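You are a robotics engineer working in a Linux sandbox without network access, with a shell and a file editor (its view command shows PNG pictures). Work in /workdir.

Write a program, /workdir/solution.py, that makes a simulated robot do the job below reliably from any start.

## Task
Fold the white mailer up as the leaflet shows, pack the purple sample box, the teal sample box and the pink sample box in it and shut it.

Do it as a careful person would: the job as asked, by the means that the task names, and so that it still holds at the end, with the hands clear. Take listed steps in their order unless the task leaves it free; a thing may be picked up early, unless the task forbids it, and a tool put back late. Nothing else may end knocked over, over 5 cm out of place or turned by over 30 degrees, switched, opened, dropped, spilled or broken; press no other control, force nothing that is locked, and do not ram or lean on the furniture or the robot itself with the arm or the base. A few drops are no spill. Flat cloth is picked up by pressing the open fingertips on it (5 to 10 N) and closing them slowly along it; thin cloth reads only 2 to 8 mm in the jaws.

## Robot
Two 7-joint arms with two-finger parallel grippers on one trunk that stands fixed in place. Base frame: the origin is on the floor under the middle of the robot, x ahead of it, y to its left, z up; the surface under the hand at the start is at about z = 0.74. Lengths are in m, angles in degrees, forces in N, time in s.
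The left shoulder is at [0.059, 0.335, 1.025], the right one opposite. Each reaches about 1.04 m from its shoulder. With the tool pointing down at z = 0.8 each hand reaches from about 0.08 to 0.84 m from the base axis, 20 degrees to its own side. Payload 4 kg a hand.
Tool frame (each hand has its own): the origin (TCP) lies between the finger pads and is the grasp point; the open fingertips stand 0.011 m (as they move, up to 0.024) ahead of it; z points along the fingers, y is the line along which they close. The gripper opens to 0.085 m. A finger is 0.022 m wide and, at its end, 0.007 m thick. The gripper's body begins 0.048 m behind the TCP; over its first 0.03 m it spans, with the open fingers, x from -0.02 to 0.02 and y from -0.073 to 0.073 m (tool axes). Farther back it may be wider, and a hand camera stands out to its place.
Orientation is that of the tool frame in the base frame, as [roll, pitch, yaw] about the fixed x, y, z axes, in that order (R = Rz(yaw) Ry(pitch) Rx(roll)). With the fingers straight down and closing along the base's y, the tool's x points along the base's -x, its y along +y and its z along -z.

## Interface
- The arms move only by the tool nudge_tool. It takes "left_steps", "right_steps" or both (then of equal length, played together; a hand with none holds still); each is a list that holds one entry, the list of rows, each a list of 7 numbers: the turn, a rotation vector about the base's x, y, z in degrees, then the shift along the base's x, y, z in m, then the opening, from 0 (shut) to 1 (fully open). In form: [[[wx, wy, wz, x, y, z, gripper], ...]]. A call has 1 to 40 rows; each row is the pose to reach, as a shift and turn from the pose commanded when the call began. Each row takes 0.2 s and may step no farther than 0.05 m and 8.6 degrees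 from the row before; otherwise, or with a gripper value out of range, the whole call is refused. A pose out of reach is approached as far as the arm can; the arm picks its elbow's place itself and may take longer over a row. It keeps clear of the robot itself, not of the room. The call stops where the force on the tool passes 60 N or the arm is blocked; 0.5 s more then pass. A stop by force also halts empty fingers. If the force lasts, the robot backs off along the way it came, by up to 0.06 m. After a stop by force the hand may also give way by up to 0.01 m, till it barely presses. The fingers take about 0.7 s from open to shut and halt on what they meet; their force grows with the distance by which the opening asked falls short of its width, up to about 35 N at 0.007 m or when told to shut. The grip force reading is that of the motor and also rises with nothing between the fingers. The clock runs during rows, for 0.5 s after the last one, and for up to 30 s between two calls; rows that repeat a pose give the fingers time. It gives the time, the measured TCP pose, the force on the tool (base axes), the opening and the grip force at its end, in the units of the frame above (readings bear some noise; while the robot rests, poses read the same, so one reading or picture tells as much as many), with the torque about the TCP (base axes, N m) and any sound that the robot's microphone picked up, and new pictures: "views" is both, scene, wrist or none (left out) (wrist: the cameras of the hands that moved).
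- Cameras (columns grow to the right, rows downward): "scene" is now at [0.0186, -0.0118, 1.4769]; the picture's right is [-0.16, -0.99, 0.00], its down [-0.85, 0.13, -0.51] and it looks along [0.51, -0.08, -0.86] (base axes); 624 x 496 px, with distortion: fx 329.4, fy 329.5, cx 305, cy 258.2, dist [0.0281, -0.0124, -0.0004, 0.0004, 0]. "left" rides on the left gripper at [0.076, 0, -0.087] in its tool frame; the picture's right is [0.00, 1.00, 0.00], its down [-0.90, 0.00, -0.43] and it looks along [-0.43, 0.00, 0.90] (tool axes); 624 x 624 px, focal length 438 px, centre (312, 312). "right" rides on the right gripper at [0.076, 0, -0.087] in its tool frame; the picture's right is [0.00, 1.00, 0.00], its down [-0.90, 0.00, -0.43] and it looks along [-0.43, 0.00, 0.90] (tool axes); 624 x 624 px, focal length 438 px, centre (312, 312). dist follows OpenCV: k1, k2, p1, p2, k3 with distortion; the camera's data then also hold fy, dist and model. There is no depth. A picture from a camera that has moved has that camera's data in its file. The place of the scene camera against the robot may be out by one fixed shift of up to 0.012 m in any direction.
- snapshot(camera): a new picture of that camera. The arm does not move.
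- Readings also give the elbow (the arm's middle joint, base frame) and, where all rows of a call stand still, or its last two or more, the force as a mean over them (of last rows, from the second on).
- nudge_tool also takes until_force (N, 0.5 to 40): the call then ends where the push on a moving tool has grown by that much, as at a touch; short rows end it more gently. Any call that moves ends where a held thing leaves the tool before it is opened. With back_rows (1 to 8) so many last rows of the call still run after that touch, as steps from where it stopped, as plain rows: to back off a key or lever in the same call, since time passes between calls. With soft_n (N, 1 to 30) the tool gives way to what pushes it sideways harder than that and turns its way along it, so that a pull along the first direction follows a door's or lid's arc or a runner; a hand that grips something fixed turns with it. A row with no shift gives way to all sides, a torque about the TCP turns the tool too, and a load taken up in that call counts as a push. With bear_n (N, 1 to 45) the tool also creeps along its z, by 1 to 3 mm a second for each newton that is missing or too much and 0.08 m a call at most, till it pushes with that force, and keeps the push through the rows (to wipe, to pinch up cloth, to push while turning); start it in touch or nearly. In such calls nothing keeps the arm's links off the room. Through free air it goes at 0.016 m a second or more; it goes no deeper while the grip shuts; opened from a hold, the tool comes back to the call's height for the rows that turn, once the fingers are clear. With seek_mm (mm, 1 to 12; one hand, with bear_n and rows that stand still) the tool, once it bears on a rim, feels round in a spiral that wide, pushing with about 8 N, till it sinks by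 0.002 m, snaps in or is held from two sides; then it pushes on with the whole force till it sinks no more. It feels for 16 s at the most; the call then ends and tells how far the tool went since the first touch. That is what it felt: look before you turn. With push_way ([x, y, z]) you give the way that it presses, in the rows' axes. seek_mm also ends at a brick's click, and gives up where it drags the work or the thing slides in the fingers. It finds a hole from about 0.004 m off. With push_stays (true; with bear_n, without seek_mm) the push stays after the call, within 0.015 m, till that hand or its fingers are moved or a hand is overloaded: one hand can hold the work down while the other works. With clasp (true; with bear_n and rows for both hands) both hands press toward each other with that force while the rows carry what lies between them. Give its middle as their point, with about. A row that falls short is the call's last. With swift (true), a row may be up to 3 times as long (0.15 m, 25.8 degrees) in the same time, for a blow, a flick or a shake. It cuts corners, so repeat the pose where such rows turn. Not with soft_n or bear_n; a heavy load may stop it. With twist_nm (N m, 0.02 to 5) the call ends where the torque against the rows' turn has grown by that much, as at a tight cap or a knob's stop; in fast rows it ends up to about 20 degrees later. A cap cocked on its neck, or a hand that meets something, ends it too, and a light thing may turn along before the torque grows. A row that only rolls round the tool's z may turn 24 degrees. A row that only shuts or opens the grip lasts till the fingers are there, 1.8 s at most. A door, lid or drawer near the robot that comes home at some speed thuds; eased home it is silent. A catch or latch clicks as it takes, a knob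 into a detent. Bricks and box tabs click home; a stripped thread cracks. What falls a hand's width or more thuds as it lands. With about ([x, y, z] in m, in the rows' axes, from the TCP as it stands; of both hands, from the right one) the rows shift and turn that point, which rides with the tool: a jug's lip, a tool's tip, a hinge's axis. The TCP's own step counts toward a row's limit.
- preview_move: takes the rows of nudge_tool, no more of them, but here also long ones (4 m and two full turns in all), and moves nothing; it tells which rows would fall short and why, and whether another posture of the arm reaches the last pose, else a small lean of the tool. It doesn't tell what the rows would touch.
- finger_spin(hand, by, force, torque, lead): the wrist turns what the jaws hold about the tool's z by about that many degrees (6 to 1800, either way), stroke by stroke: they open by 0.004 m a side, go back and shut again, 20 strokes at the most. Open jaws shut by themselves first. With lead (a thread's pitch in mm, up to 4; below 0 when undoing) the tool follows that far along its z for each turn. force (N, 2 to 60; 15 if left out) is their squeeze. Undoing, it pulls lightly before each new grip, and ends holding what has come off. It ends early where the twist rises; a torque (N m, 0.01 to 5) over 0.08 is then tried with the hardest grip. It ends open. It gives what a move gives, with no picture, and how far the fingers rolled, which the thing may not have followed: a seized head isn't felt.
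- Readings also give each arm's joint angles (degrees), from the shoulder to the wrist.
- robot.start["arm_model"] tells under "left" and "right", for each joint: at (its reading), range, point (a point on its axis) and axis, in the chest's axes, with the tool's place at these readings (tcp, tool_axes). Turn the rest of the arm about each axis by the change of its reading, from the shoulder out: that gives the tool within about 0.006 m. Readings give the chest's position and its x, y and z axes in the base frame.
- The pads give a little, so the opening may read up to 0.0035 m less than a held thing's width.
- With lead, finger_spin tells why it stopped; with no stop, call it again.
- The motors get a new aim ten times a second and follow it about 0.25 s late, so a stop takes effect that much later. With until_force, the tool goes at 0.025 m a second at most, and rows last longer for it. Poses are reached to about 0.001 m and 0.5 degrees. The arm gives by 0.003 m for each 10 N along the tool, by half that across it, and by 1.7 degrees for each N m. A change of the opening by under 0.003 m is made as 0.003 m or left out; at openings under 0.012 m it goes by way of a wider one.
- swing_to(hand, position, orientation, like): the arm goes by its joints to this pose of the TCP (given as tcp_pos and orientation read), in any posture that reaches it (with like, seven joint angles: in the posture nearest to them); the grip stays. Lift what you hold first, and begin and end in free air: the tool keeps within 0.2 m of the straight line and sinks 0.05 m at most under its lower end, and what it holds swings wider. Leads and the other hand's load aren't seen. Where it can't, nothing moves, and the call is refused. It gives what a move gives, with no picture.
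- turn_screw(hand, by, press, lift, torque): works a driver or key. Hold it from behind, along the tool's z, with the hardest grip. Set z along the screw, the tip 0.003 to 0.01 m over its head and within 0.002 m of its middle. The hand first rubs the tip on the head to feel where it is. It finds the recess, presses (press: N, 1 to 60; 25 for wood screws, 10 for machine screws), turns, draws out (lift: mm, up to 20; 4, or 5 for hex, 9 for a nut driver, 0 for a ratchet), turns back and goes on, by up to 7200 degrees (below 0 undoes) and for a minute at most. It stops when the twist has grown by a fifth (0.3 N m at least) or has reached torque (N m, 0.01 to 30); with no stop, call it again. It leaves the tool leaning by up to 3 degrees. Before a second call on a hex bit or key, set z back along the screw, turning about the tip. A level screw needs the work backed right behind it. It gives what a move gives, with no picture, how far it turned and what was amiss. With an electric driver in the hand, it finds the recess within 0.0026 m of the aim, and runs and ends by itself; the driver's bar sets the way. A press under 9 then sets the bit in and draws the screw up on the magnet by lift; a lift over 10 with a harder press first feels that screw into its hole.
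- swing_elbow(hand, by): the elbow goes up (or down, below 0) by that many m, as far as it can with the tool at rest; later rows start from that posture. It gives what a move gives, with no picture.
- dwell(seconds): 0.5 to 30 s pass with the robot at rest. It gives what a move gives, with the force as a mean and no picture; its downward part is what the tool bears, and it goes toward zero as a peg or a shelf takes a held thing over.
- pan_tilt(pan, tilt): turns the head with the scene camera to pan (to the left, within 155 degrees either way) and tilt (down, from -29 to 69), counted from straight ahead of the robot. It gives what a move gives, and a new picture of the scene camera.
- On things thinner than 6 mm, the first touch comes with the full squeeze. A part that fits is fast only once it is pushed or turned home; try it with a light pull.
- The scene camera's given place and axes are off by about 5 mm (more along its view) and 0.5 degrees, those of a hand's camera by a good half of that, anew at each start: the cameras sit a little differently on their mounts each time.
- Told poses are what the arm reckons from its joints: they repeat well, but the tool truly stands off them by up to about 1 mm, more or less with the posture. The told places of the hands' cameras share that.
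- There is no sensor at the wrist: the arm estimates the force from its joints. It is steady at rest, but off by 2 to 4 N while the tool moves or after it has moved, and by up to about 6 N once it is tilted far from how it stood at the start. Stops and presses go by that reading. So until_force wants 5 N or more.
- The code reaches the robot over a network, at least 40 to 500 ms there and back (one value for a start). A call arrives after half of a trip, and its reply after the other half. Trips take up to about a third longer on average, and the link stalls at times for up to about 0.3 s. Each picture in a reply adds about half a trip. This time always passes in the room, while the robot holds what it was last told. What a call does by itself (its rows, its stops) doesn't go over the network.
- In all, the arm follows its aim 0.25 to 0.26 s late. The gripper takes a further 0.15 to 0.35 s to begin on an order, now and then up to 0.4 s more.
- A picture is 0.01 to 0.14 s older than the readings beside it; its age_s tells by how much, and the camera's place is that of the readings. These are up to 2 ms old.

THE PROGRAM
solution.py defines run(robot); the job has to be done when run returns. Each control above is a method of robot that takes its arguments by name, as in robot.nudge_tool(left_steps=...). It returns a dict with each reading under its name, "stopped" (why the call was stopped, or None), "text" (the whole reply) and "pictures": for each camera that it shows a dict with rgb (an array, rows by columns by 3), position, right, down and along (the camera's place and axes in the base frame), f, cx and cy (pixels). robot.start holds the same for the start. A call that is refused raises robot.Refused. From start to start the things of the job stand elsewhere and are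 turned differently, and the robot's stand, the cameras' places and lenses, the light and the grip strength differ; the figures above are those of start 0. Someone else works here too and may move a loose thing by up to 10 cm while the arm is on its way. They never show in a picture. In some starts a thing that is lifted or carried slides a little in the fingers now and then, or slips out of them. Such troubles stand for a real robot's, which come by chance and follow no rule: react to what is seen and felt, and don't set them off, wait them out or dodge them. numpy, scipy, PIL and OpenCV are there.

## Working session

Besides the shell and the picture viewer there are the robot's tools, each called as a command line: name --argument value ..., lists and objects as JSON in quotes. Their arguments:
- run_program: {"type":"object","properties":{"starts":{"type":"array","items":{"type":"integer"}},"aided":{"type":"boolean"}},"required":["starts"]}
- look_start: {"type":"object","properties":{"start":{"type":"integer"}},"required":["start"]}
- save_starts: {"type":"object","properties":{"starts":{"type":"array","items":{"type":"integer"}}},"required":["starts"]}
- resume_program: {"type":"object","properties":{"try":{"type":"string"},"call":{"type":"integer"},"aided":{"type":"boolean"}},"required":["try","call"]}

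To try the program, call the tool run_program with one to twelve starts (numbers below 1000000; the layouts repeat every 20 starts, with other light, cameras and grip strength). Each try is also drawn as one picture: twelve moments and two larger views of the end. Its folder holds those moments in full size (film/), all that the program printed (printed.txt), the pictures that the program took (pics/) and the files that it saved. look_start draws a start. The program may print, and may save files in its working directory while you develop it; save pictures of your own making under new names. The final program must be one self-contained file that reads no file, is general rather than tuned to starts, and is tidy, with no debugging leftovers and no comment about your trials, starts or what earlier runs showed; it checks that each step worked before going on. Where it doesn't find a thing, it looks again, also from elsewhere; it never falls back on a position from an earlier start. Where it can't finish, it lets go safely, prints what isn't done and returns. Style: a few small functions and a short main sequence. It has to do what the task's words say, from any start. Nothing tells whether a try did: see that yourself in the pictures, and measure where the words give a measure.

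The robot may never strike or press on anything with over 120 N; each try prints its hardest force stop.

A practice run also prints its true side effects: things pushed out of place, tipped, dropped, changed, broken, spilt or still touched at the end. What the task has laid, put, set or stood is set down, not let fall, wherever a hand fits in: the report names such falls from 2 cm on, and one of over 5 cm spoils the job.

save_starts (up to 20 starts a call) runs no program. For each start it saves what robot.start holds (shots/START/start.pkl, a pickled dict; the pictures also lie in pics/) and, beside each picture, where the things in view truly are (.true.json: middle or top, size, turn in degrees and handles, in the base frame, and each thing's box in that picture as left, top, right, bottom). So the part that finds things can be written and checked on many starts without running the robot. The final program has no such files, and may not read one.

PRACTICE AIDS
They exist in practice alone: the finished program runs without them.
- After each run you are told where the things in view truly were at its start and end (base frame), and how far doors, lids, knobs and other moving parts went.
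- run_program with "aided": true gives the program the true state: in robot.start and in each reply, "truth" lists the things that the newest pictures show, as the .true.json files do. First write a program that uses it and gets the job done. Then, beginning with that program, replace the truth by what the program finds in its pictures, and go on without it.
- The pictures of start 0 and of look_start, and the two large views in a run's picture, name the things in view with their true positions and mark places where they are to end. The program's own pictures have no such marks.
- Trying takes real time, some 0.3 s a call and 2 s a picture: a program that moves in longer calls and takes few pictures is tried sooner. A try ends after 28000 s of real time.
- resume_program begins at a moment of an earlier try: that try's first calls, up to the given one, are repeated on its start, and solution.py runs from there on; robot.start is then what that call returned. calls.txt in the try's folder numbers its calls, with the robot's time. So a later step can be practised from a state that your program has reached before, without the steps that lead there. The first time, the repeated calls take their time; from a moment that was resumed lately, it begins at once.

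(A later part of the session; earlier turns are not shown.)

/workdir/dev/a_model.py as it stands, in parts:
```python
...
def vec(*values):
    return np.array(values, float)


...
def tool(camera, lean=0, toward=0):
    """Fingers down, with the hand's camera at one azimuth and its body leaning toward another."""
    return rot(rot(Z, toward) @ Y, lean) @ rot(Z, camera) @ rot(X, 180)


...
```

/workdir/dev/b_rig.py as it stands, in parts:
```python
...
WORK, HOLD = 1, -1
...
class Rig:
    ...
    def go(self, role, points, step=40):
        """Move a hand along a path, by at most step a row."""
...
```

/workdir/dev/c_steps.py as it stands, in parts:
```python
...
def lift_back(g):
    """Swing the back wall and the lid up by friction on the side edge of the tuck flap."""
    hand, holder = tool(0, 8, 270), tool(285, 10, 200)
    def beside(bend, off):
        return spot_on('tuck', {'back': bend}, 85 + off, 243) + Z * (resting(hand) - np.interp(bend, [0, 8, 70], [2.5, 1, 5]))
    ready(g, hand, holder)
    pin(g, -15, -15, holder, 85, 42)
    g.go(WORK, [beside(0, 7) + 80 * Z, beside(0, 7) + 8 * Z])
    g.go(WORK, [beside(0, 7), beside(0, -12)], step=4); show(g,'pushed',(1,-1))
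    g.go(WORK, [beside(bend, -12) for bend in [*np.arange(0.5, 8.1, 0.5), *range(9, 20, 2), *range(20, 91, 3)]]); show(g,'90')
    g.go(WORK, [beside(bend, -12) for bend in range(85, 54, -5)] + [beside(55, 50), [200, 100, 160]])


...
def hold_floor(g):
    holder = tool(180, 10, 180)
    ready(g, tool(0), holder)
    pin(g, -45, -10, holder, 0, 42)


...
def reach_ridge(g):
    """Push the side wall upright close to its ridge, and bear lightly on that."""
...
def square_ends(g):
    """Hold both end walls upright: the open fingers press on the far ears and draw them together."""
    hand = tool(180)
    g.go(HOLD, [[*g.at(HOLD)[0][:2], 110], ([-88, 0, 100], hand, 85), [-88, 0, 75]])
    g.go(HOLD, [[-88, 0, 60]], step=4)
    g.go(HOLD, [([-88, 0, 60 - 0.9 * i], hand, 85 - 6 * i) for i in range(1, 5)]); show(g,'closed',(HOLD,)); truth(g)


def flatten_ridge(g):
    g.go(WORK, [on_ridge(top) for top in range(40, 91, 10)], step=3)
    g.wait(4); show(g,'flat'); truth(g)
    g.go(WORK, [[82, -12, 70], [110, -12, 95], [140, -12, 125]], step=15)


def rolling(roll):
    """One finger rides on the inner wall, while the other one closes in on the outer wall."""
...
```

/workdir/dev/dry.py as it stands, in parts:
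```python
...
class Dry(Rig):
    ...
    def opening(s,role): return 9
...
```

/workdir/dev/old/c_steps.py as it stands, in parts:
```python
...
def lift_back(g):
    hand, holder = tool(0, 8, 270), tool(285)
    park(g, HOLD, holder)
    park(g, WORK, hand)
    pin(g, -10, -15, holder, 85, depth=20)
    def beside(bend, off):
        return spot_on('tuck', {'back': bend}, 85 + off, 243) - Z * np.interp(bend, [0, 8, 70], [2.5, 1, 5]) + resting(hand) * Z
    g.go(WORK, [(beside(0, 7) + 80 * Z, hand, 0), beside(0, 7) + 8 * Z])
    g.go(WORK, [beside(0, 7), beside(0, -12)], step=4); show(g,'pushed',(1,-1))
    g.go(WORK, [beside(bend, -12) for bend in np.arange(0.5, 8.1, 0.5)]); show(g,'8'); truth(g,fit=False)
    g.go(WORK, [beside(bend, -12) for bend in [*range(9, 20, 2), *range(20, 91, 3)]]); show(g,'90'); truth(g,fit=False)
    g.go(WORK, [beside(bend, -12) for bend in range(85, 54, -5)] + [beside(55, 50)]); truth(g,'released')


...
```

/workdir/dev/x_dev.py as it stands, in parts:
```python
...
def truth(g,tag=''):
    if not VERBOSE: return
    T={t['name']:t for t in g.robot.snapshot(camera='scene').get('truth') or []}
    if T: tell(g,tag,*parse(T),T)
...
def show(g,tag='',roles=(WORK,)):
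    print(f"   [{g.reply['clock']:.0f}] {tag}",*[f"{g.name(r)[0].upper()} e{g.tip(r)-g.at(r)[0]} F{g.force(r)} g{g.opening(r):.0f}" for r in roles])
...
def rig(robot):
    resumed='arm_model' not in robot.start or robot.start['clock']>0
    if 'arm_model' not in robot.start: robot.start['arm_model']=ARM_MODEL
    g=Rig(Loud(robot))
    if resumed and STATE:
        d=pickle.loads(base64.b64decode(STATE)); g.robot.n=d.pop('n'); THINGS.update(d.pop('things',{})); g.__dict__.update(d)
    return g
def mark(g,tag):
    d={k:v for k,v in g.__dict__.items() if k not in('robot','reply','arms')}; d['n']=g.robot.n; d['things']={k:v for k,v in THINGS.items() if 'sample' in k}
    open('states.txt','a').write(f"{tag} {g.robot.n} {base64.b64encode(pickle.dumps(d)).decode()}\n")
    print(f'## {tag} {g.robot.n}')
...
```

run_program --starts '[0,2]' --aided true

```text
start 0: the program crashed; ended at 894 s after 290 calls; force stops 0; side effects: none; picture: runs/053_start0/film.png
truly, at the start (base frame, m): white mailer middle [0.348, -0.003, 0.741], turned -114.0 degrees; purple sample box middle [0.557, 0.227, 0.748], turned -35.0 degrees; white mailer inside top [0.352, -0.005, 0.743], turned -114.0 degrees; teal sample box middle [0.587, 0.12, 0.748], turned 122.0 degrees; pink sample box middle [0.464, -0.257, 0.748], turned -82.0 degrees; white mailer right lid wing middle [0.466, -0.167, 0.741], turned to 0.0 degrees (shut 90.0, open 0.0); white mailer left inner wall middle [0.426, 0.169, 0.741], turned to 0.0 degrees (shut 90.0, open 0.0); white mailer tuck flap middle [0.583, -0.109, 0.741], turned to -0.0 degrees (shut 90.0, open 0.0); white mailer lid middle [0.507, -0.075, 0.741], turned to -0.0 degrees (shut 90.0, open 0.0); white mailer left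 wall top middle [0.412, 0.138, 0.741], turned to 0.0 degrees (shut 90.0, open 0.0); white mailer right back ear middle [0.382, -0.139, 0.741], turned to 0.0 degrees (shut 90.0, open 0.0); white mailer left back ear middle [0.472, 0.061, 0.741], turned to 0.0 degrees (shut 90.0, open 0.0); white mailer left outer wall middle [0.398, 0.106, 0.741], turned to -0.0 degrees (shut 90.0, open 0.0); white mailer back wall middle [0.429, -0.04, 0.741], turned to -0.0 degrees (shut 90.0, open 0.0); white mailer left lid wing middle [0.549, 0.016, 0.741], turned to 0.0 degrees (shut 90.0, open 0.0); white mailer left front ear middle [0.314, 0.132, 0.741], turned to -0.0 degrees (shut 90.0, open 0.0)
truly, at the end (base frame, m): white mailer middle [0.338, -0.074, 0.742], turned 48.0 degrees; purple sample box middle [0.557, 0.227, 0.748], turned -35.0 degrees; white mailer inside top [0.335, -0.071, 0.743], turned 48.0 degrees; teal sample box middle [0.587, 0.12, 0.748], turned 122.0 degrees; pink sample box middle [0.464, -0.257, 0.748], turned -82.0 degrees; white mailer tuck flap middle [0.215, 0.036, 0.908], turned to 0.7 degrees (shut 90.0, open 0.0); white mailer right lid wing middle [0.319, 0.077, 0.843], turned to -1.5 degrees (shut 90.0, open 0.0); white mailer lid middle [0.253, 0.002, 0.843], turned to -16.9 degrees (shut 90.0, open 0.0); white mailer right inner wall middle [0.414, 0.012, 0.818], turned to 81.6 degrees (shut 90.0, open 0.0); white mailer right back ear middle [0.364, 0.022, 0.779], turned to 80.9 degrees (shut 90.0, open 0.0); white mailer right wall top middle [0.426, 0.025, 0.791], turned to -0.6 degrees (shut 90.0, open 0.0); white mailer back wall middle [0.287, -0.028, 0.771], turned to 68.4 degrees (shut 90.0, open 0.0); white mailer left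 lid wing middle [0.186, -0.072, 0.843], turned to -1.3 degrees (shut 90.0, open 0.0); white mailer right outer wall middle [0.411, 0.008, 0.765], turned to 48.5 degrees (shut 90.0, open 0.0); white mailer right front ear middle [0.423, -0.035, 0.776], turned to 87.0 degrees (shut 90.0, open 0.0); white mailer front wall middle [0.384, -0.115, 0.772], turned to 79.7 degrees (shut 90.0, open 0.0)
truly, parts that move: white mailer right lid wing turns from 90 (shut) to 0 (open) degrees: 0 at the start, -1.5 to 0.3 on the way, -1.5 at the end; white mailer left inner wall turns from 90 (shut) to 0 (open) degrees: 0 at the start, -1 to 0.7 on the way, -1 at the end; white mailer tuck flap turns from 90 (shut) to 0 (open) degrees: -0 at the start, -0.3 to 1.3 on the way, 0.7 at the end; white mailer lid turns from 90 (shut) to 0 (open) degrees: -0 at the start, -34.8 to 11.3 on the way, -16.9 at the end; white mailer left wall top turns from 90 (shut) to 0 (open) degrees: 0 at the start, -1.3 to 3.2 on the way, -1.3 at the end; white mailer right back ear turns from 90 (shut) to 0 (open) degrees: 0 at the start, -1.3 to 139.9 on the way, 80.9 at the end; white mailer left back ear turns from 90 (shut) to 0 (open) degrees: 0 at the start, -2 to 147.9 on the way, 68.3 at the end; white mailer left outer wall turns from 90 (shut) to 0 (open) degrees: -0 at the start, -0.1 to 15.7 on the way, 15.7 at the end
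1 31.8] g0
  T  [ 361.3  -16.3 -109.2]  RBE=117 RFE=114 RI=88 RO=61 RT=30
   [831] shut R e[-8.8  2.   4.8] F[-8.6  6.1  3.3] g61
   [834] shut R e[-7.3  2.3  4.1] F[-8.1  6.5  3.1] g61
   [836] shut R e[-6.   2.7  3.3] F[-6.2  7.6  4.7] g61
   [838] shut R e[-5.5  2.4  3. ] F[-6.1  7.6  5. ] g61
  T open [ 355.7  -25.3 -111.1]  LBE=66 LFE=74 LW=-2 RBE=89 RFE=89 RI=120 RO=81 RT=3
   ! 271 nudge_tool stopped in row 3 (left hand): LEFT; RESET
   [850] seated R e[-0.8 -0.3  1. ] F[-0.1  1.3  1.1] g56
   ! 277 swing_to the right upper arm leant on something, up to 20 N
   ! 278 nudge_tool the right upper arm leant on something, up to 18 N
   ! 279 swing_to the right upper arm leant on something, up to 18 N
   ! 280 nudge_tool the right upper arm leant on something, up to 17 N | heard: thud
  T look 876s [338.  -74.   48.1]  back=68 front=80 LFE=90 lid=-17 RBE=81 RFE=87 RI=82 RO=48 RT=-1
## roll_side1 282
   ! 285 nudge_tool left hand out of reach, : row 6 (row 6: the arm would meet the other arm; short by 0.025 m and 4.0 degrees)
NOT DONE it found no way there; nothing moved
Traceback (most recent call last):
  File "solution.py", line 801, in run
    ready(g,tool(90),tool(90))
    ~~~~~^^^^^^^^^^^^^^^^^^^^^
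  File "solution.py", line 308, in ready
    park(g, role, hand if role == WORK else holder)
    ~~~~^^^^^^^^^^^^^^^^^^^^^^^^^^^^^^^^^^^^^^^^^^^
  File "solution.py", line 303, in park
    g.swing(role, home, hand)
    ~~~~~~~^^^^^^^^^^^^^^^^^^
  File "solution.py", line 280, in swing
    self.note(self.robot.swing_to(
              ~~~~~~~~~~~~~~~~~~~^
  File "solution.py", line 768, in f
    r=getattr(s.r,k)(**a); s.n+=1
Refused: it found no way there; nothing moved

start 2: the program ran to its end; ended at 634 s after 171 calls; force stops 0; side effects: none; picture: runs/053_start2/film.png
truly, at the start (base frame, m): white mailer middle [0.563, 0.008, 0.741], turned -74.0 degrees; purple sample box middle [0.797, 0.233, 0.748], turned 76.0 degrees; white mailer inside top [0.566, 0.009, 0.743], turned -74.0 degrees; teal sample box middle [0.698, 0.267, 0.748], turned -164.0 degrees; pink sample box middle [0.658, -0.263, 0.748], turned 46.0 degrees; white mailer left inner wall middle [0.51, 0.19, 0.741], turned to 0.0 degrees (shut 90.0, open 0.0); white mailer right front ear middle [0.51, -0.121, 0.741], turned to -0.0 degrees (shut 90.0, open 0.0); white mailer left wall top middle [0.52, 0.157, 0.741], turned to 0.0 degrees (shut 90.0, open 0.0); white mailer right wall top middle [0.606, -0.14, 0.741], turned to 0.0 degrees (shut 90.0, open 0.0); white mailer right outer wall middle [0.596, -0.107, 0.741], turned to -0.0 degrees (shut 90.0, open 0.0); white mailer right inner wall middle [0.615, -0.173, 0.741], turned to 0.0 degrees (shut 90.0, open 0.0); white mailer left outer wall middle [0.529, 0.124, 0.741], turned to -0.0 degrees (shut 90.0, open 0.0); white mailer front wall middle [0.478, -0.016, 0.741], turned to 0.0 degrees (shut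 90.0, open 0.0); white mailer left back ear middle [0.615, 0.138, 0.741], turned to 0.0 degrees (shut 90.0, open 0.0); white mailer right back ear middle [0.676, -0.073, 0.741], turned to 0.0 degrees (shut 90.0, open 0.0); white mailer left front ear middle [0.449, 0.09, 0.741], turned to -0.0 degrees (shut 90.0, open 0.0)
truly, at the end (base frame, m): white mailer middle [0.581, 0.059, 0.742], turned -76.0 degrees; purple sample box middle [0.768, 0.251, 0.75], turned 111.0 degrees; white mailer inside top [0.585, 0.06, 0.743], turned -76.0 degrees; teal sample box middle [0.698, 0.267, 0.748], turned -164.0 degrees; pink sample box middle [0.658, -0.263, 0.748], turned 46.0 degrees; white mailer right inner wall middle [0.627, -0.125, 0.742], turned to -0.0 degrees (shut 90.0, open 0.0); white mailer left inner wall middle [0.534, 0.242, 0.742], turned to -0.1 degrees (shut 90.0, open 0.0); white mailer right front ear middle [0.548, -0.063, 0.771], turned to -0.8 degrees (shut 90.0, open 0.0); white mailer left front ear middle [0.494, 0.15, 0.771], turned to -0.8 degrees (shut 90.0, open 0.0); white mailer right wall top middle [0.619, -0.091, 0.742], turned to -0.0 degrees (shut 90.0, open 0.0); white mailer left wall top middle [0.543, 0.209, 0.742], turned to -0.2 degrees (shut 90.0, open 0.0); white mailer right outer wall middle [0.61, -0.058, 0.742], turned to 0.0 degrees (shut 90.0, open 0.0); white mailer left outer wall middle [0.551, 0.175, 0.742], turned to 0.3 degrees (shut 90.0, open 0.0); white mailer right back ear middle [0.692, -0.027, 0.742], turned to 0.3 degrees (shut 90.0, open 0.0); white mailer left back ear middle [0.638, 0.187, 0.742], turned to 0.5 degrees (shut 90.0, open 0.0); white mailer front wall middle [0.521, 0.043, 0.772], turned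 to 80.6 degrees (shut 90.0, open 0.0)
truly, parts that move: white mailer left inner wall turns from 90 (shut) to 0 (open) degrees: 0 at the start, -0.1 to 0 on the way, -0.1 at the end; white mailer right front ear turns from 90 (shut) to 0 (open) degrees: -0 at the start, -8.2 to -0 on the way, -0.8 at the end; white mailer left wall top turns from 90 (shut) to 0 (open) degrees: 0 at the start, -0.2 to 0 on the way, -0.2 at the end; white mailer right wall top turns from 90 (shut) to 0 (open) degrees: 0 at the start, -0.1 to 0 on the way, -0 at the end; white mailer right outer wall turns from 90 (shut) to 0 (open) degrees: -0 at the start, -0 to 0.2 on the way, 0 at the end; white mailer right inner wall turns from 90 (shut) to 0 (open) degrees: 0 at the start, 0 to 0 on the way, -0 at the end; white mailer left outer wall turns from 90 (shut) to 0 (open) degrees: -0 at the start, -0 to 0.8 on the way, 0.3 at the end; white mailer front wall turns from 90 (shut) to 0 (open) degrees: 0 at the start, 0 to 138.9 on the way, 80.6 at the end
  T look 32s [562.6   8.2 -73.8]  
  T look 51s [562.6   8.2 -73.8]  
   ! 22 nudge_tool right hand out of reach, : row 10 (row 10: joint 6, 7 at its end (1 is at the shoulder); short by 0.01 m and 5.0 degrees)
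  T look 73s [562.6   8.2 -73.8]  
  T look 93s [562.6   8.2 -73.8]  
## survey 33
   [125] pushed L e[ 1.3 -6.5  0. ] F[  1.5 -11.1   2.1] g0 R e[ 0.5  4.8 28. ] F[-3.7 -7.3 36.8] g86
   [130] 63 L e[0.1 0.5 1.1] F[-1.1 -1.2 -0.3] g0
   [145] over L e[0.8 0.2 1. ] F[-1.  -1.   1.2] g0
  T look 172s [568.4  10.  -74.2]  front=15
## raise_front-1 56
   [207] pushed L e[ 0.3 -5.8  0.4] F[  1.5 -10.4   1.7] g0 R e[ 0.3  4.  28.9] F[-2.4 -9.4 38.8] g86
   [213] 63 L e[ 0.3 -2.6 -0.8] F[-1.2 -3.5 -2.1] g0
   [227] over L e[-0.4 -2.8  2.5] F[ 0.6 -5.2  4.1] g0
  T look 254s [569.6  11.  -74.9]  front=81
## raise_front-1 80
   [298] pushed L e[2.9 1.5 4. ] F[ 3.7 -1.1  3.6] g0 R e[-6.6  4.7 26. ] F[-10.3  -9.4  41.3] g84
   [310] 90 L e[-0.3 -0.8  0.2] F[-0.6  0.9 -0.5] g0
   ! 98 nudge_tool right hand out of reach, : row 12 (row 12: joint 6, 7 at its end (1 is at the shoulder); short by 0.019 m and 6.0 degrees)
  T look 345s [572.4  23.  -74.9]  
## lift_back-1 102
   [390] pushed L e[2.1 1.3 3.9] F[2.4 1.  5.7] g0 R e[-6.7  4.6 27. ] F[ -9.2 -11.   41.5] g84
   [401] 90 L e[0.  0.  0.1] F[-0.6  1.1  0.7] g0
   ! 120 nudge_tool right hand out of reach, : row 12 (row 12: joint 7 at its end (1 is at the shoulder); short by 0.019 m and 6.0 degrees)
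  T look 438s [575.6  34.4 -74.9]  
## lift_back-1 124
   [482] pushed L e[3.  1.6 4.1] F[3.5 0.8 4. ] g0 R e[-6.3  4.7 26.8] F[-10.2  -8.9  41.4] g84
   [493] 90 L e[ 0.7 -0.2 -0.3] F[-0.5  0.9 -1. ] g0
   ! 142 nudge_tool right hand out of reach, : row 12 (row 12: joint 7 at its end (1 is at the shoulder); short by 0.021 m and 7.0 degrees)
  T look 529s [577.6  46.6 -74.9]  
## lift_back-1 146
   [572] pushed L e[-2.  -0.5  4.5] F[-2.  -2.   4.8] g0 R e[-5.6  5.7 25. ] F[-9.1 -7.5 38. ] g84
   [584] 90 L e[0.1 0.2 0.1] F[-1.4  1.1 -1.3] g0
   ! 163 nudge_tool right hand out of reach, : row 12 (row 12: joint 6, 7 at its end (1 is at the shoulder); short by 0.02 m and 6.0 degrees)
  T look 619s [580.8  58.8 -75.7]  
## lift_back-1 167
NOT DONE lift_back did not work
```

```bash
cd /workdir; cut -c1-200 runs/053_start0/printed.txt | head -75
```

```text
  T look 31s [ 348.2   -3.4 -114.2]  
  T look 48s [ 348.2   -3.4 -114.2]  
  T look 73s [ 348.2   -3.4 -114.2]  
  T look 90s [ 348.2   -3.4 -114.2]  
## survey 33
   ! 34 nudge_tool left hand out of reach, : row 13 (row 13: joint 6, 7 at its end (1 is at the shoulder); short by 0.004 m and 2.0 degrees)
   [111] pushed R e[ 1.4 -7.   0.1] F[ 0.5 -9.3 -0.8] g0 L e[ 0.6  2.2 19.3] F[-2.5 -2.1 39.1] g86
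   [116] 63 R e[ 0.6 -0.7 -0.1] F[-0.8  0.1 -3.2] g0
   [130] over R e[-0.2 -3.5  3.5] F[ 2.8 -6.8  7.5] g0
  T look 153s [ 350.6   -5.  -114.2]  front=80
## raise_front1 55
   [190] pushed R e[7.4 3.5 1.5] F[11.6  4.3  6. ] g0 L e[-6.2  1.9 18. ] F[-11.7  -6.8  40.3] g84
   [200] 90 R e[ 6.1  1.5 -2.6] F[ 9.4  4.7 -3.2] g0
   ! 71 nudge_tool left hand out of reach, : row 14 (row 14: joint 6, 7 at its end (1 is at the shoulder); short by 0.025 m and 8.0 degrees)
  T look 234s [ 357.5  -14.8 -108. ]  back=34
## lift_back1 75
   [272] over R e[ 0.7 -0.4  0.4] F[-2.5  2.4  0.9] g0
  T  [ 357.5  -14.8 -108. ]  back=136 LBE=-2 lid=11
   ! 89 nudge_tool stopped in row 3 (left hand): LEFT; RESET
  T look 301s [ 357.4  -15.2 -108. ]  back=76 lid=1
## push_back1 94
   [350] right back ear L e[0.7 0.4 0.4] F[ 0.2  0.8 -0.1] g0
  T  [ 356.7  -15.  -108. ]  back=81 LBE=73
   [376] right back ear L e[-0.3  0.4 -0.1] F[ 2.2  0.7 -0.9] g0
  T  [ 356.6  -14.8 -108. ] t1 back=61 LBE=147
   [397] right front ear L e[-0.1 -0.1 -0.1] F[0.6 0.8 1.1] g0
  T  [ 358.8  -15.2 -108.8]  front=77 LBE=85 LFE=155
   ! 124 nudge_tool stopped in row 3 (right hand): LEFT; RESET
  T look 417s [ 359.2  -15.7 -108.8]  LFE=90
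## fold_ears-1 129
   ! 130 nudge_tool left hand out of reach, : row 14 (row 14: joint 6, 7 at its end (1 is at the shoulder); short by 0.007 m and 3.0 degrees)
   [464] right back ear R e[0.7 1.1 0.1] F[-0.8  2.3 -2. ] g0
  T  [ 358.7  -15.3 -108.8]  back=80 RBE=72
   [489] right back ear R e[-0.5 -0.9 -0.2] F[ 1.3  1.4 -0.1] g0
  T  [ 360.   -15.8 -108. ] t1 back=58 RBE=140
   [510] right front ear R e[ 0.1 -0.1 -0.2] F[1.5 2.5 0. ] g0
  T  [ 360.   -15.8 -108. ]  RBE=81 RFE=154
   ! 160 nudge_tool stopped in row 3 (left hand): LEFT; RESET
  T look 530s [ 360.3  -16.  -108. ]  RFE=90
## fold_ears1 165
   [563] over R e[0.2 0.5 0.2] F[ 0.4  1.7 -0.4] g0
  T  [ 360.3  -15.8 -108. ]  back=92 lid=6
   ! 179 nudge_tool stopped in row 3 (left hand): LEFT; RESET
  T look 593s [ 360.3  -16.  -108. ]  back=77 lid=1
## right_back1 184
   [624] pushed R e[ 7.8 -1.3  0.2] F[13.3  5.3 -1.3] g0 L e[ 1.1  0.5 18.7] F[-3.  -8.2 41.8] g0
   [628] 63 R e[ 2.3 -1.5  2.2] F[ 5.4 -0.4  6.3] g0
  T look 670s [ 360.8  -15.8 -108.8]  back=75 RI=28 RO=49
## raise_side1 206
   [700] ridge R e[-1.2 -0.1  3.8] F[2.4 3.7 6.9] g0
   [712] closed L e[-0.3  2.2  4.2] F[-0.4  0.5  8.8] g59
  T  [ 361.   -16.3 -108.8]  back=87 front=92 RBE=95 RFE=96 RI=67 RO=90 RT=23
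   [719] flat R e[ 3.5 -0.2 16.5] F[15.2 -1.2 41.3] g0
  T  [ 361.3  -15.7 -108.8]  LBE=87 RBE=90 RFE=90 RI=39 RT=72
   [735] shut R e[-0.1 -0.1  0.3] F[2.2 2.3 4. ] g9
  T open [ 361.1  -15.6 -109.2]  LFE=92 RI=93 RO=88 RT=60
   [744] seated R e[-2.6  0.1 14.9] F[ 5.  -2.7 36.6] g0
   ! 233 nudge_tool stopped in row 2 (right hand): LEFT; RESET
  T look 771s [ 361.   -16.2 -109.2]  back=76 front=80 LFE=90 lid=-1 RI=61 RO=45 RT=40
## roll_side1 241
   [802] ridge R e[-0.9 -0.4  2.3] F[0.5 0.4 5.4] g0
   [808] closed L e[0.2 1.2 4.1] F[-0.4 -1.9  9.7] g60
  T  [ 361.   -16.3 -109.2]  back=89 front=92 RBE=86 RI=72 RO=54 RT=45
   [816] flat R e[ 0.2  0.5 13.9] F[ 8.1 -0.1 31.8] g0
  T  [ 361.3  -16.3 -109.2]  RBE=117 RFE=114 RI=88 RO=61 RT=30
   [831] shut R e[-8.8  2.   4.8] F[-8.6  6.1  3.3] g61
   [834] shut R e[-7.3  2.3  4.1] F[-8.1  6.5  3.1] g61
   [836] shut R e[-6.   2.7  3.3] F[-6.2  7.6  4.7] g61
   [838] shut R e[-5.5  2.4  3. ] F[-6.1  7.6  5. ] g61
  T open [ 355.7  -25.3 -111.1]  LBE=66 LFE=74 LW=-2 RBE=89 RFE=89 RI=120 RO=81 RT=3
   ! 271 nudge_tool stopped in row 3 (left hand): LEFT; RESET
   [850] seated R e[-0.8 -0.3  1. ] F[-0.1  1.3  1.1] g56
   ! 277 swing_to the right upper arm leant on something, up to 20 N
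   ! 278 nudge_tool the right upper arm leant on something, up to 18 N
   ! 279 swing_to the right upper arm leant on something, up to 18 N
```

View /workdir/runs/053_start0/film.png

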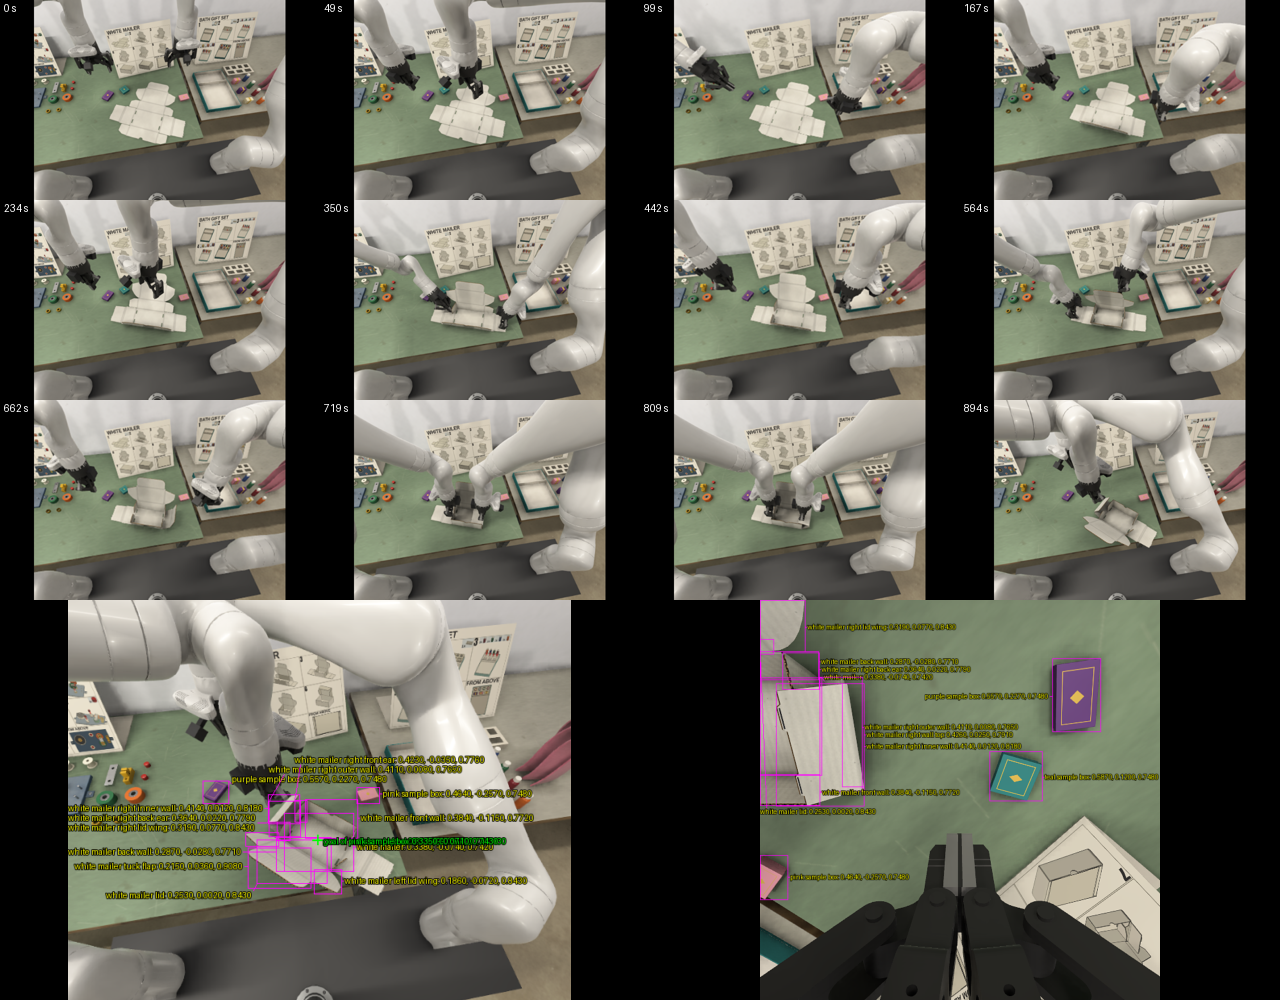

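```bash
cd /workdir; for r in 044 045 046 047; do echo == $r; cut -c1-170 runs/${r}_start19/printed.txt | head -40; done; sed -n '/^def rolling/,/^def nearer/p' dev/old/c_steps.py | head -60
```

```text
== 044
  T start [510.6  63.  -92.2] z741 t0 back=76.6 front=74.7 LBE=86 LFE=87 RI=29 RO=50
[275s] ridge R tip[ 82.8 -11.4  72.2] err[-0.4  0.6  3.6] F[-0.  -2.4  5.5] g0.0
  T  [510.6  63.  -92.2] z741 t0 back=76.5 front=74.7 LBE=86 LFE=87 RBE=98 RFE=97 RI=70 RO=92 RT=16
## ridge: call 119
  T above [510.7  63.  -92.2] z741 t0 back=76.6 front=74.8 LBE=86 LFE=87 RBE=99 RFE=98 RI=70 RO=92 RT=16
[280s] down L tip[-87.6   1.3  64.6] err[0.4 1.3 4.6] F[-2.4 -0.6  8.3] g86.1
  T  [510.7  63.  -92.2] z741 t0 back=76.1 front=76.6 LBE=87 LFE=87 RBE=99 RFE=99 RI=70 RO=92 RT=16
[282s] closed L tip[-87.9   1.3  60.9] err[0.1 1.3 4.5] F[-2.5 -0.6  8.1] g61.6
  T  [510.7  63.  -92.2] z741 t0 back=87.1 front=88.3 LBE=86 LFE=87 RBE=96 RFE=95 RI=70 RO=91 RT=18
## walls: call 128
[290s] flat R tip[ 78.  -10.8  64.8] err[ 1.5  1.2 14.6] F[ 8.9 -7.7 27. ] g0.0
  T  [511.3  63.3 -92.2] z741 t0 back=87.7 front=88.3 LBE=86 LFE=87 RBE=95 RFE=95 RI=40 RO=91 RT=94
  T creased [511.4  63.4 -92.2] z741 t0 back=87.4 front=88.5 LBE=86 LFE=87 lid=-4 RI=40 RO=53 RT=55
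## creased: call 135
[299s] roll 96 R tip[99.9 -9.9 71.2] err[-0.   0.  -0.4] F[ 0.5 -1.9  0.3] g70.4
  T  [511.3  63.3 -92.2] z741 t0 back=87.7 front=88.9 LBE=87 LFE=87 RBE=87 RFE=86 RI=43 RO=58 RT=61
[302s] roll 120 R tip[ 70.7 -10.3  45.1] err[ 0.6  0.3 -0.5] F[-0.2 -2.6 -0.4] g51.2
  T  [511.4  63.5 -92.2] z742 t0 back=87.7 front=88.6 LBE=87 LFE=87 RBE=89 RFE=89 RI=52 RO=81 RT=69
[305s] roll 152 R tip[ 75.3 -11.2  29.5] err[0.4 0.6 0.1] F[ 0.2 -1.   3.1] g29.1
  T  [510.8  63.6 -92.2] z741 t0 back=87.6 front=88.6 LBE=87 LFE=87 RBE=89 RFE=89 RI=61 RO=89 RT=92
[308s] roll 180 R tip[ 81.1 -11.4  28. ] err[-4.   0.6  5.8] F[-2.  -5.3  8.8] g17.6
  T  [510.9  63.5 -92.2] z741 t0 back=87.7 front=88.6 LBE=87 LFE=87 RBE=89 RFE=89 RI=88 RO=89 RT=80
[310s] shut R tip[ 84.7 -11.1  28.3] err[-0.4  0.9  6.2] F[ 1.4 -2.1 14.8] g9.1
  T  [511.4  63.5 -92.2] z741 t0 back=87.7 front=88.6 LBE=86 LFE=87 RBE=90 RFE=90 RI=109 RO=90 RT=71
## shut1: call 151
[313s] eased R tip[ 85.1 -11.8  22.1] err[ 0.   0.2 -0.1] F[-0.8  0.4  0.2] g13.1
  T  [510.9  63.5 -92.2] z741 t0 back=87.7 front=88.7 LBE=86 LFE=86 RBE=90 RFE=90 RI=103 RO=90 RT=76
[315s] shut R tip[ 84.9 -11.8  22.3] err[-0.2  0.2  0.1] F[-2.4 -0.3  0.8] g9.6
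  T  [511.1  63.5 -92.2] z742 t0 back=87.7 front=88.7 LBE=86 LFE=86 RBE=90 RFE=90 RI=103 RO=90 RT=77
[317s] eased R tip[ 85.3 -11.8  22.1] err[ 0.1  0.2 -0.1] F[-1.9  0.   0.3] g13.1
  T  [511.1  63.2 -92.2] z741 t0 back=87.7 front=88.7 LBE=86 LFE=86 RBE=90 RFE=90 RI=102 RO=90 RT=78
  T open [511.   63.2 -92.2] z741 t0 back=87.6 front=88.7 LBE=86 LFE=86 RBE=90 RFE=90 RI=101 RO=90 RT=78
  T up [510.9  63.  -92.2] z741 t0 back=87.6 front=88.9 LBE=86 LFE=86 RBE=90 RFE=90 RI=101 RO=90 RT=78
## rolled: call 166
   ! 168 nudge_tool heard: click, click
[326s] seated R tip[ 80.8 -10.4  64.6] err[-1.2 -0.4 12.6] F[ 0.5 -6.4 23.3] g0.0
  T  [511.   63.  -92.2] z741 t0 back=87.7 front=88.9 LBE=86 LFE=86 RBE=90 RFE=90 RI=86 RO=90 RT=94
## side1: call 171
   ! 172 nudge_tool stopped in row 1 (left hand): the held thing left the tool; the commanded pose is now the measured one
  T free [512.   64.  -92.9] z741 t0 back=87.7 front=88.9 LBE=86 LFE=86 RBE=90 RFE=90 RI=86 RO=90 RT=93
== 045
  T start [511.7  64.1 -92.9] z741 t0 back=87.7 front=88.9 LBE=86 LFE=86 RBE=90 RFE=90 RI=86 RO=90 RT=93
  T pinned [512.4  64.  -92.9] z741 t0 back=87.7 front=88.7 LBE=86 LFE=86 RBE=90 RFE=90 RI=86 RO=90 RT=93
[353s] pushed L tip[230.4 -12.    0.5] err[8.4 0.  0.5] F[14.1  0.5  1. ] g0.0 R tip[-44.7 -10.6   4.1] err[ 0.2  0.  18.2] F[ -5.8 -10.8  33.2] g0.0
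[358s] 63 L tip[191.7 -11.8  58.2] err[2.1 0.2 2.3] F[ 5.4 -1.9  5.1] g0.0
  T  [512.6  64.  -92.9] z741 t0 back=87.8 front=88.8 LFE=86 LI=58 LT=10 RBE=90 RFE=90 RI=86 RO=90 RT=93
  T cracked [512.6  64.  -92.9] z741 t0 back=87.8 front=88.8 LI=26 RBE=90 RFE=90 RI=86 RO=90 RT=93
  T outer [513.4  64.6 -92.9] z741 t0 back=87.8 front=88.8 LI=55 LO=90 RBE=90 RFE=90 RI=86 RO=90 RT=93
  T rest [513.4  64.8 -92.9] z741 t0 back=87.8 front=88.8 LI=29 RBE=90 RFE=90 RI=86 RO=90 RT=93
## raised2: call 196
[381s] ridge L tip[ 83.6 -11.6  71.2] err[0.5 0.4 2.6] F[ 2.6 -3.2  6.3] g0.0
  T  [513.8  65.  -92.9] z741 t0 back=87.9 front=88.8 LBE=90 LFE=90 LI=61 LO=90 RBE=90 RFE=90 RI=86 RO=90 RT=93
## ridge: call 199
[389s] flat L tip[ 79.  -11.   64.2] err[ 2.5  1.  14. ] F[ 7.5 -7.6 28.6] g0.0
  T  [514.2  65.  -92.9] z741 t0 back=87.9 front=88.8 LBE=90 LFE=90 LI=32 LO=90 LT=95 RBE=90 RFE=90 RI=86 RO=90 RT=93
  T creased [514.2  65.  -92.9] z741 t0 back=87.9 front=88.8 LI=32 LO=52 LT=55 RBE=90 RI=86 RO=90 RT=93
## creased: call 206
[398s] roll 96 L tip[100.2 -10.4  71.4] err[ 0.3 -0.5 -0.2] F[ 2.  -1.4 -0.4] g70.4
  T  [514.4  65.2 -92.9] z741 t0 back=87.9 front=88.8 LBE=87 LI=36 LO=60 LT=66 RBE=90 RFE=90 RI=86 RO=90 RT=93
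[401s] roll 120 L tip[ 70.1 -10.8  45.6] err[ 0.1 -0.3 -0.1] F[1.7 0.3 0.2] g51.2
  T  [514.6  65.2 -92.9] z741 t0 back=88.2 front=88.8 LBE=89 LI=45 LO=83 LT=73 RBE=90 RFE=90 RI=86 RO=90 RT=93
[404s] roll 152 L tip[ 75.3 -11.1  31. ] err[0.4 0.8 1.5] F[ 2.8 -0.2  3.1] g30.1
  T  [514.8  65.2 -92.9] z741 t0 back=88.3 front=88.8 LBE=90 LFE=90 LI=52 LO=90 LT=98 RBE=90 RFE=90 RI=86 RO=90 RT=93
[407s] roll 180 L tip[ 81.2 -11.1  28.1] err[-3.9  0.9  6. ] F[-2.1 -1.8 10.3] g20.0
  T  [514.8  65.4 -92.9] z741 t0 back=88.3 front=88.9 LBE=89 LFE=89 LI=76 LO=89 LT=89 RBE=90 RI=87 RO=90 RT=93
[409s] shut L tip[ 81.3 -11.1  28.3] err[-3.8  0.9  6.2] F[-2.  -1.8  9.5] g20.0
  T  [514.8  65.4 -92.9] z741 t0 back=88.3 front=88.9 LBE=89 LI=77 LO=89 LT=88 RBE=90 RI=87 RO=90 RT=93
## shut-1: call 222
   ! 223 nudge_tool stopped in row 1 (left hand): the held thing left the tool; the commanded pose is now the measured one
[413s] eased L tip[ 84.4 -10.5  25.3] err[-0.7  1.5  3.2] F[ 1.6 -1.3  6.6] g12.0
  T  [514.6  65.  -92.9] z741 t0 back=88.3 front=88.9 LBE=90 LI=107 LO=90 LT=70 RBE=90 RI=87 RO=90 RT=93
  T open [514.6  65.  -92.9] z741 t0 back=88.3 front=88.9 LBE=90 LI=107 LO=90 LT=70 RBE=90 RI=87 RO=90 RT=93
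  T up [514.6  65.  -92.9] z741 t0 back=88.3 front=88.9 LBE=90 LI=107 LO=90 LT=70 RBE=90 RI=87 RO=90 RT=93
## rolled: call 232
[422s] seated L tip[ 82.1 -10.9  66.6] err[ 0.1 -0.9 14.6] F[ 4.  -8.6 28.5] g0.0
  T  [514.6  65.  -92.9] z741 t0 back=88.3 front=88.9 LBE=90 LI=107 LO=90 LT=70 RBE=90 RFE=90 RI=87 RO=90 RT=93
## side2: call 237
  T free [514.7  65.  -92.9] z741 t0 back=88.3 front=88.9 LBE=90 LI=107 LO=90 LT=70 RBE=90 RFE=90 RI=87 RO=90 RT=93
## free2: call 243
== 046
  T start [514.2  65.  -92.9] z741 t0 back=87.9 front=88.8 LI=32 LO=52 LT=55 RBE=90 RI=86 RO=90 RT=93
[398s] roll 96 L tip[100.  -10.5  71. ] err[ 0.  -0.6 -0.6] F[ 1.4 -1.4  0.2] g70.4
  T  [514.4  65.2 -92.9] z741 t0 back=87.9 front=88.8 LBE=87 LI=36 LO=60 LT=66 RBE=90 RFE=90 RI=86 RO=90 RT=93
[401s] roll 120 L tip[ 70.  -11.   45.2] err[-0.  -0.4 -0.5] F[ 3.  -1.5 -0.1] g52.0
  T  [514.6  65.2 -92.9] z741 t0 back=88.0 front=88.8 LBE=89 LI=44 LO=82 LT=73 RBE=90 RFE=90 RI=86 RO=90 RT=93
[404s] roll 152 L tip[ 75.6 -10.6  35.3] err[0.1 1.3 1.4] F[ 1.2 -0.1  2.9] g28.8
  T  [514.8  65.2 -92.9] z741 t0 back=88.1 front=88.8 LBE=90 LI=52 LO=90 LT=96 RBE=90 RFE=90 RI=86 RO=90 RT=93
[407s] roll 180 L tip[ 81.3 -12.8  32.7] err[-3.8 -0.8  2.5] F[-1.9 -0.4  3.6] g19.2
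  T  [514.8  65.4 -92.9] z741 t0 back=88.1 front=88.9 LBE=89 LI=74 LO=89 LT=90 RBE=90 RI=87 RO=90 RT=93
[409s] shut L tip[ 81.5 -12.6  32.9] err[-3.6 -0.6  2.7] F[-1.4 -0.8  5.1] g19.2
  T  [514.8  65.4 -92.9] z741 t0 back=88.1 front=88.9 LBE=89 LI=75 LO=89 LT=89 RBE=90 RI=87 RO=90 RT=93
[412s] eased L tip[ 82.7 -12.   30. ] err[-2.5  0.  -0.1] F[-1.4 -0.5 -0.6] g17.6
  T  [514.8  65.6 -92.9] z741 t0 back=88.1 front=88.9 LBE=89 LI=87 LO=89 LT=81 RBE=90 RI=87 RO=90 RT=93
[414s] shut L tip[ 86.5 -11.8  31.1] err[1.3 0.2 0.9] F[ 2.2 -0.8  4.4] g9.1
  T  [515.   66.  -92.7] z741 t0 back=88.1 front=88.9 LBE=90 LI=110 LO=90 LT=70 RBE=90 RI=87 RO=90 RT=93
[416s] eased L tip[ 85.4 -12.1  29.5] err[ 0.2 -0.1 -0.7] F[ 2.1 -0.7 -0.3] g16.0
  T  [515.   66.2 -92.7] z741 t0 back=88.1 front=88.9 LBE=90 LI=101 LO=90 LT=78 RBE=90 RI=87 RO=90 RT=93
  T open [515.   66.2 -92.7] z741 t0 back=88.1 front=88.9 LBE=90 LI=101 LO=90 LT=79 RBE=90 RI=87 RO=90 RT=93
  T up [515.2  66.2 -92.7] z741 t0 back=88.1 front=88.9 LBE=90 LI=100 LO=90 LT=79 RBE=90 RI=87 RO=90 RT=93
## rolled: call 238
   ! 240 nudge_tool heard: click, click
[424s] seated L tip[80.8 -9.2 64. ] err[-1.2  0.8 12. ] F[ 2.  -8.  24.3] g0.0
  T  [515.2  66.2 -92.7] z741 t0 back=89.1 front=89.1 LBE=90 LI=86 LO=90 LT=94 RBE=90 RFE=90 RI=87 RO=90 RT=93
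## side2: call 243
  T free [514.9  65.6 -92.7] z741 t0 back=89.4 front=89.2 LBE=90 LI=86 LO=90 LT=93 RBE=90 RFE=90 RI=87 RO=90 RT=93
## free2: call 249
== 047
  T start [514.9  65.6 -92.7] z741 t0 front=89.2 LI=86 LO=90 LT=93 RI=87 RO=90 RT=93
[442s] steady R tip[-91.4 -19.6  62.6] err[ 1.6  0.4 12.6] F[-2.7 -5.5 21.5] g41.6
  T steady [514.8  65.5 -92.7] z741 t0 back=89.2 front=89.2 LI=86 LT=93 RI=87 RO=90 RT=93
[450s] wing 45 L tip[119.6  32.1 115.1] err[ 0.1 -0.4  0.5] F[ 2.4  0.3 -0.4] g0.0
  T  [513.2  67.  -91.1] z742 t0 back=91.1 front=89.4 LI=87 LO=90 LT=93 LW=34 lid=6 RFE=90 RI=87 RO=90 RT=93 RW=-3
[452s] wing 95 L tip[ 87.1  14.  118.6] err[ 0.9 -0.4  0.1] F[ 4.3  1.  -1.1] g0.0
  T  [512.7  67.  -91.1] z744 t1 front=89.5 LI=87 LO=90 LT=93 LW=93 lid=5 RFE=90 RI=87 RO=90 RT=93
[454s] wing 135 L tip[ 55.5  24.6 122.3] err[ 0.9 -0.9  0.3] F[ 2.7 -1.  -0.8] g0.0
  T  [516.1  68.1 -92.7] z746 t3 front=89.4 LI=87 LO=90 LT=93 LW=134 lid=-2 RFE=90 RI=87 RO=90 RT=93
[457s] wing 170 L tip[ 35.9  51.1 119.2] err[ 0.8 -1.   0.2] F[ 2.5 -2.2 -1.8] g0.0
  T  [517.1  68.3 -92.9] z745 t2 back=88.6 front=89.4 LBE=90 LI=87 LT=93 LW=169 lid=-5 RI=87 RO=90 RT=93
  T wing [517.6  68.  -92.9] z742 t1 back=89.1 front=89.4 LI=87 LT=93 LW=98 RI=87 RO=90 RT=93
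## wing-1: call 273
   ! 274 nudge_tool stopped in row 3 (right hand): the held thing left the tool; the commanded pose is now the measured one
[477s] steady L tip[-92.8 -19.8  62.2] err[ 0.2  0.2 12.2] F[-2.2 -4.8 22.7] g41.6
  T steady [518.4  67.  -93.3] z742 t0 back=89.2 front=89.4 LI=87 LO=90 LT=93 LW=98 RI=87 RO=90 RT=93
[484s] wing 45 R tip[121.   32.5 115.2] err[ 1.5 -0.   0.6] F[1.1 1.6 1.7] g0.0
  T  [516.4  66.  -94.7] z742 t0 back=91.2 front=89.5 LFE=90 LI=87 LO=90 LT=93 LW=98 lid=9 RI=87 RO=90 RT=93 RW=28
[487s] wing 95 R tip[ 87.3  14.8 118.6] err[1.1 0.5 0.1] F[1.8 0.6 1.9] g0.0
  T  [516.1  66.  -95.1] z745 t2 front=89.5 LFE=90 LI=87 LO=90 LT=93 LW=98 lid=6 RI=87 RO=90 RT=93 RW=88
[489s] wing 135 R tip[ 55.3  24.3 121.7] err[ 0.7 -1.2 -0.4] F[ 1.4 -0.2 -0.1] g0.0
  T  [518.   65.6 -94. ] z748 t4 back=90.3 front=89.5 LFE=90 LI=87 LO=90 LT=93 LW=98 lid=-2 RI=87 RO=90 RT=93 RW=133
[491s] wing 170 R tip[ 35.2  51.8 119.4] err[ 0.1 -0.4  0.4] F[ 1.8 -3.9 -1. ] g0.0
  T  [519.  65. -94.] z745 t3 back=88.2 front=89.5 LI=87 LO=90 LT=93 LW=98 lid=-6 RBE=90 RI=87 RO=90 RT=92 RW=170
  T wing [519.8  65.  -94. ] z743 t1 back=89.2 front=89.5 LI=87 LO=90 LT=93 LW=98 RI=87 RO=90 RT=92 RW=99
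## wing1: call 298
[510s] lid 34 R tip[  9.8 -14.7 195.6] err[-0.2  0.  -0.1] F[-2.2  1.3  1.3] g0.0
  T  [519.4  65.  -94. ] z743 t1 back=91.2 front=89.5 LI=87 LO=90 LT=93 LW=98 lid=30 RI=87 RO=90 RT=92 RW=98 tuck=4
[511s] lid 55 R tip[  9.5 -62.3 161.9] err[-0.5  0.6 -0.1] F[-1.   0.1  1.9] g0.0
  T  [519.4  65.  -94. ] z742 t1 back=91.2 front=89.5 LI=87 LO=90 LT=93 LW=98 lid=51 RI=87 RO=90 RT=92 RW=98 tuck=4
[513s] lid 90 R tip[  10.1 -104.9   68.5] err[ 0.1 -0.2 -0.4] F[-2.  -2.   1.5] g0.0
  T  [519.4  65.  -94. ] z742 t0 back=91.2 front=89.5 LI=87 LO=90 LT=93 LW=98 lid=87 RI=87 RO=90 RT=92 RW=98 tuck=3
## down: call 306
[516s] (84, 60) R tip[  9.9 -92.6  44.9] err[-0.1 -4.1 -0.6] F[-0.  -6.6  5.3] g0.0
  T  [521.6  66.  -92.9] z741 t0 back=91.2 front=91.2 LI=87 LO=90 LT=93 LW=98 lid=87 RI=87 RO=90 RT=92 RW=98 tuck=42
[518s] (76, 80) R tip[  9.  -81.9  55.5] err[-1.  -3.6 -0.2] F[-2.3 -4.6  1.5] g0.0
  T  [523.8  66.  -91.8] z741 t0 back=90.8 front=91.2 LI=87 LO=90 LT=93 LW=98 lid=87 RI=87 RO=90 RT=92 RW=98 tuck=34
[520s] (60, 96) R tip[ 10.1 -65.6  83.5] err[ 0.1  0.7 -0.3] F[-1.6 -3.5  1.5] g0.0
  T  [523.8  66.  -91.8] z741 t0 back=90.5 front=90.8 LI=87 LO=90 LT=93 LW=98 lid=80 RI=87 RO=90 RT=92 RW=98 tuck=20
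[522s] (56, 114) R tip[  9.9 -51.9  86.4] err[-0.1  0.7 -0.3] F[-0.7 -1.3 -0.6] g0.0
def rolling(roll):
    """One finger rides on the inner wall, while the other one closes in on the outer wall."""
    hand = blend(roll, [(118, 90, 20, -20), (160, 90, 0, -20)])
    across = hand[:, 1] * np.sign(hand[0, 1])
    outer = np.interp(roll, [75, 85, 95, 105, 118], [42, 52, 70, 82, 90])
    top = np.interp(roll, [75, 145, 180], [45, 82, 68])
    inner = on_inner_wall(outer, top, roll - top, 199)
    inner += Z * resting(hand) + X * np.interp(roll, [85, 105], [5, 0])
    gap = min(80, (90 + np.interp(roll, [95, 105, 118, 135], [45, 22, 5, 0]) - inner[0]) / across[0])
    return inner + across * gap / 2, hand, gap


def roll_side(g):
    first = rolling(72)
    g.go(WORK, [(first[0] + vec(10, 0, 40), *first[1:])])
    for rolls in (range(72, 97, 3), range(99, 121, 3), range(124, 153, 4), range(156, 181, 3)):
        g.go(WORK, [rolling(roll) for roll in rolls]); show(g,f'roll {rolls[-1]}'); truth(g,cams=('scene',g.name(WORK)),fit=False)
    for _ in range(2):
        g.go(WORK, [(*rolling(180)[:2], 0)]); show(g,'shut'); truth(g,cams=('scene',g.name(WORK)),fit=False)
        g.go(WORK, [(*rolling(180)[:2], 16)]); show(g,'eased'); truth(g,cams=('scene',g.name(WORK)),fit=False)
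    g.go(WORK, [(*g.at(WORK)[:2], 45)]); truth(g,'open',cams=('scene',g.name(WORK)),fit=False)
    g.go(WORK, [g.at(WORK)[0] + 60 * Z], step=20); truth(g,'up',cams=('scene',g.name(WORK)),fit=False)


def seat_tabs(g):
    g.go(WORK, [([82, -10, 85], tool(60, 5, 270), 0), [82, -10, 70]])
    g.go(WORK, [[82, -10, 52]], step=4); show(g,'seated'); truth(g,cams=('scene',g.name(WORK)),fit=False)
    g.go(WORK, [[82, -10, 100]])
```

```bash
cd /workdir; python3 - <<'EOF'
s=open('dev/c_steps.py').read()
s=s.replace("hand, holder = tool(0, 8, 270), tool(285, 10, 200)","hand, holder = tool(0, 8, 270), tool(285)")
s=s.replace("""    g.go(HOLD, [([-88, 0, 60 - 0.9 * i], hand, 85 - 6 * i) for i in range(1, 5)]); show""","""    g.go(HOLD, [([-88, -0.3 * i, 60 - 0.9 * i], hand, 85 - 5.5 * i) for i in range(1, 7)]); show""")
open('dev/c_steps.py','w').write(s)
EOF
cat > dev/t1.py <<'EOF'
VERBOSE=True
def run(robot):
    g=rig(robot)
    hold_floor(g); reach_ridge(g); square_ends(g); mark(g,'squared')
    flatten_ridge(g); truth(g,'creased'); mark(g,'creased')
    tip, hand, gap = rolling(72)
    g.go(WORK, [(tip + vec(10, 0, 40), hand, gap)] + [rolling(roll) for roll in range(72, 181, 3)]); show(g,'180'); truth(g); mark(g,'rolled')
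    tip, hand, _ = rolling(180)
    for _ in range(4):
        g.go(WORK, [(tip, hand, 0)]); show(g,'shut'); truth(g)
        if g.opening(WORK)<11.5: break
        g.go(WORK, [(tip, hand, 16)])
    for d in (5,10,15):
        g.go(WORK,[tip-d*Z],step=3); show(g,f'down{d}'); truth(g)
    g.go(WORK,[(tip-5*Z,hand,45)]); truth(g,'open')
EOF
dev/res 053_start0 raise_side1; dev/mk dev/t1.py
```

```text
raise_side1 206
```

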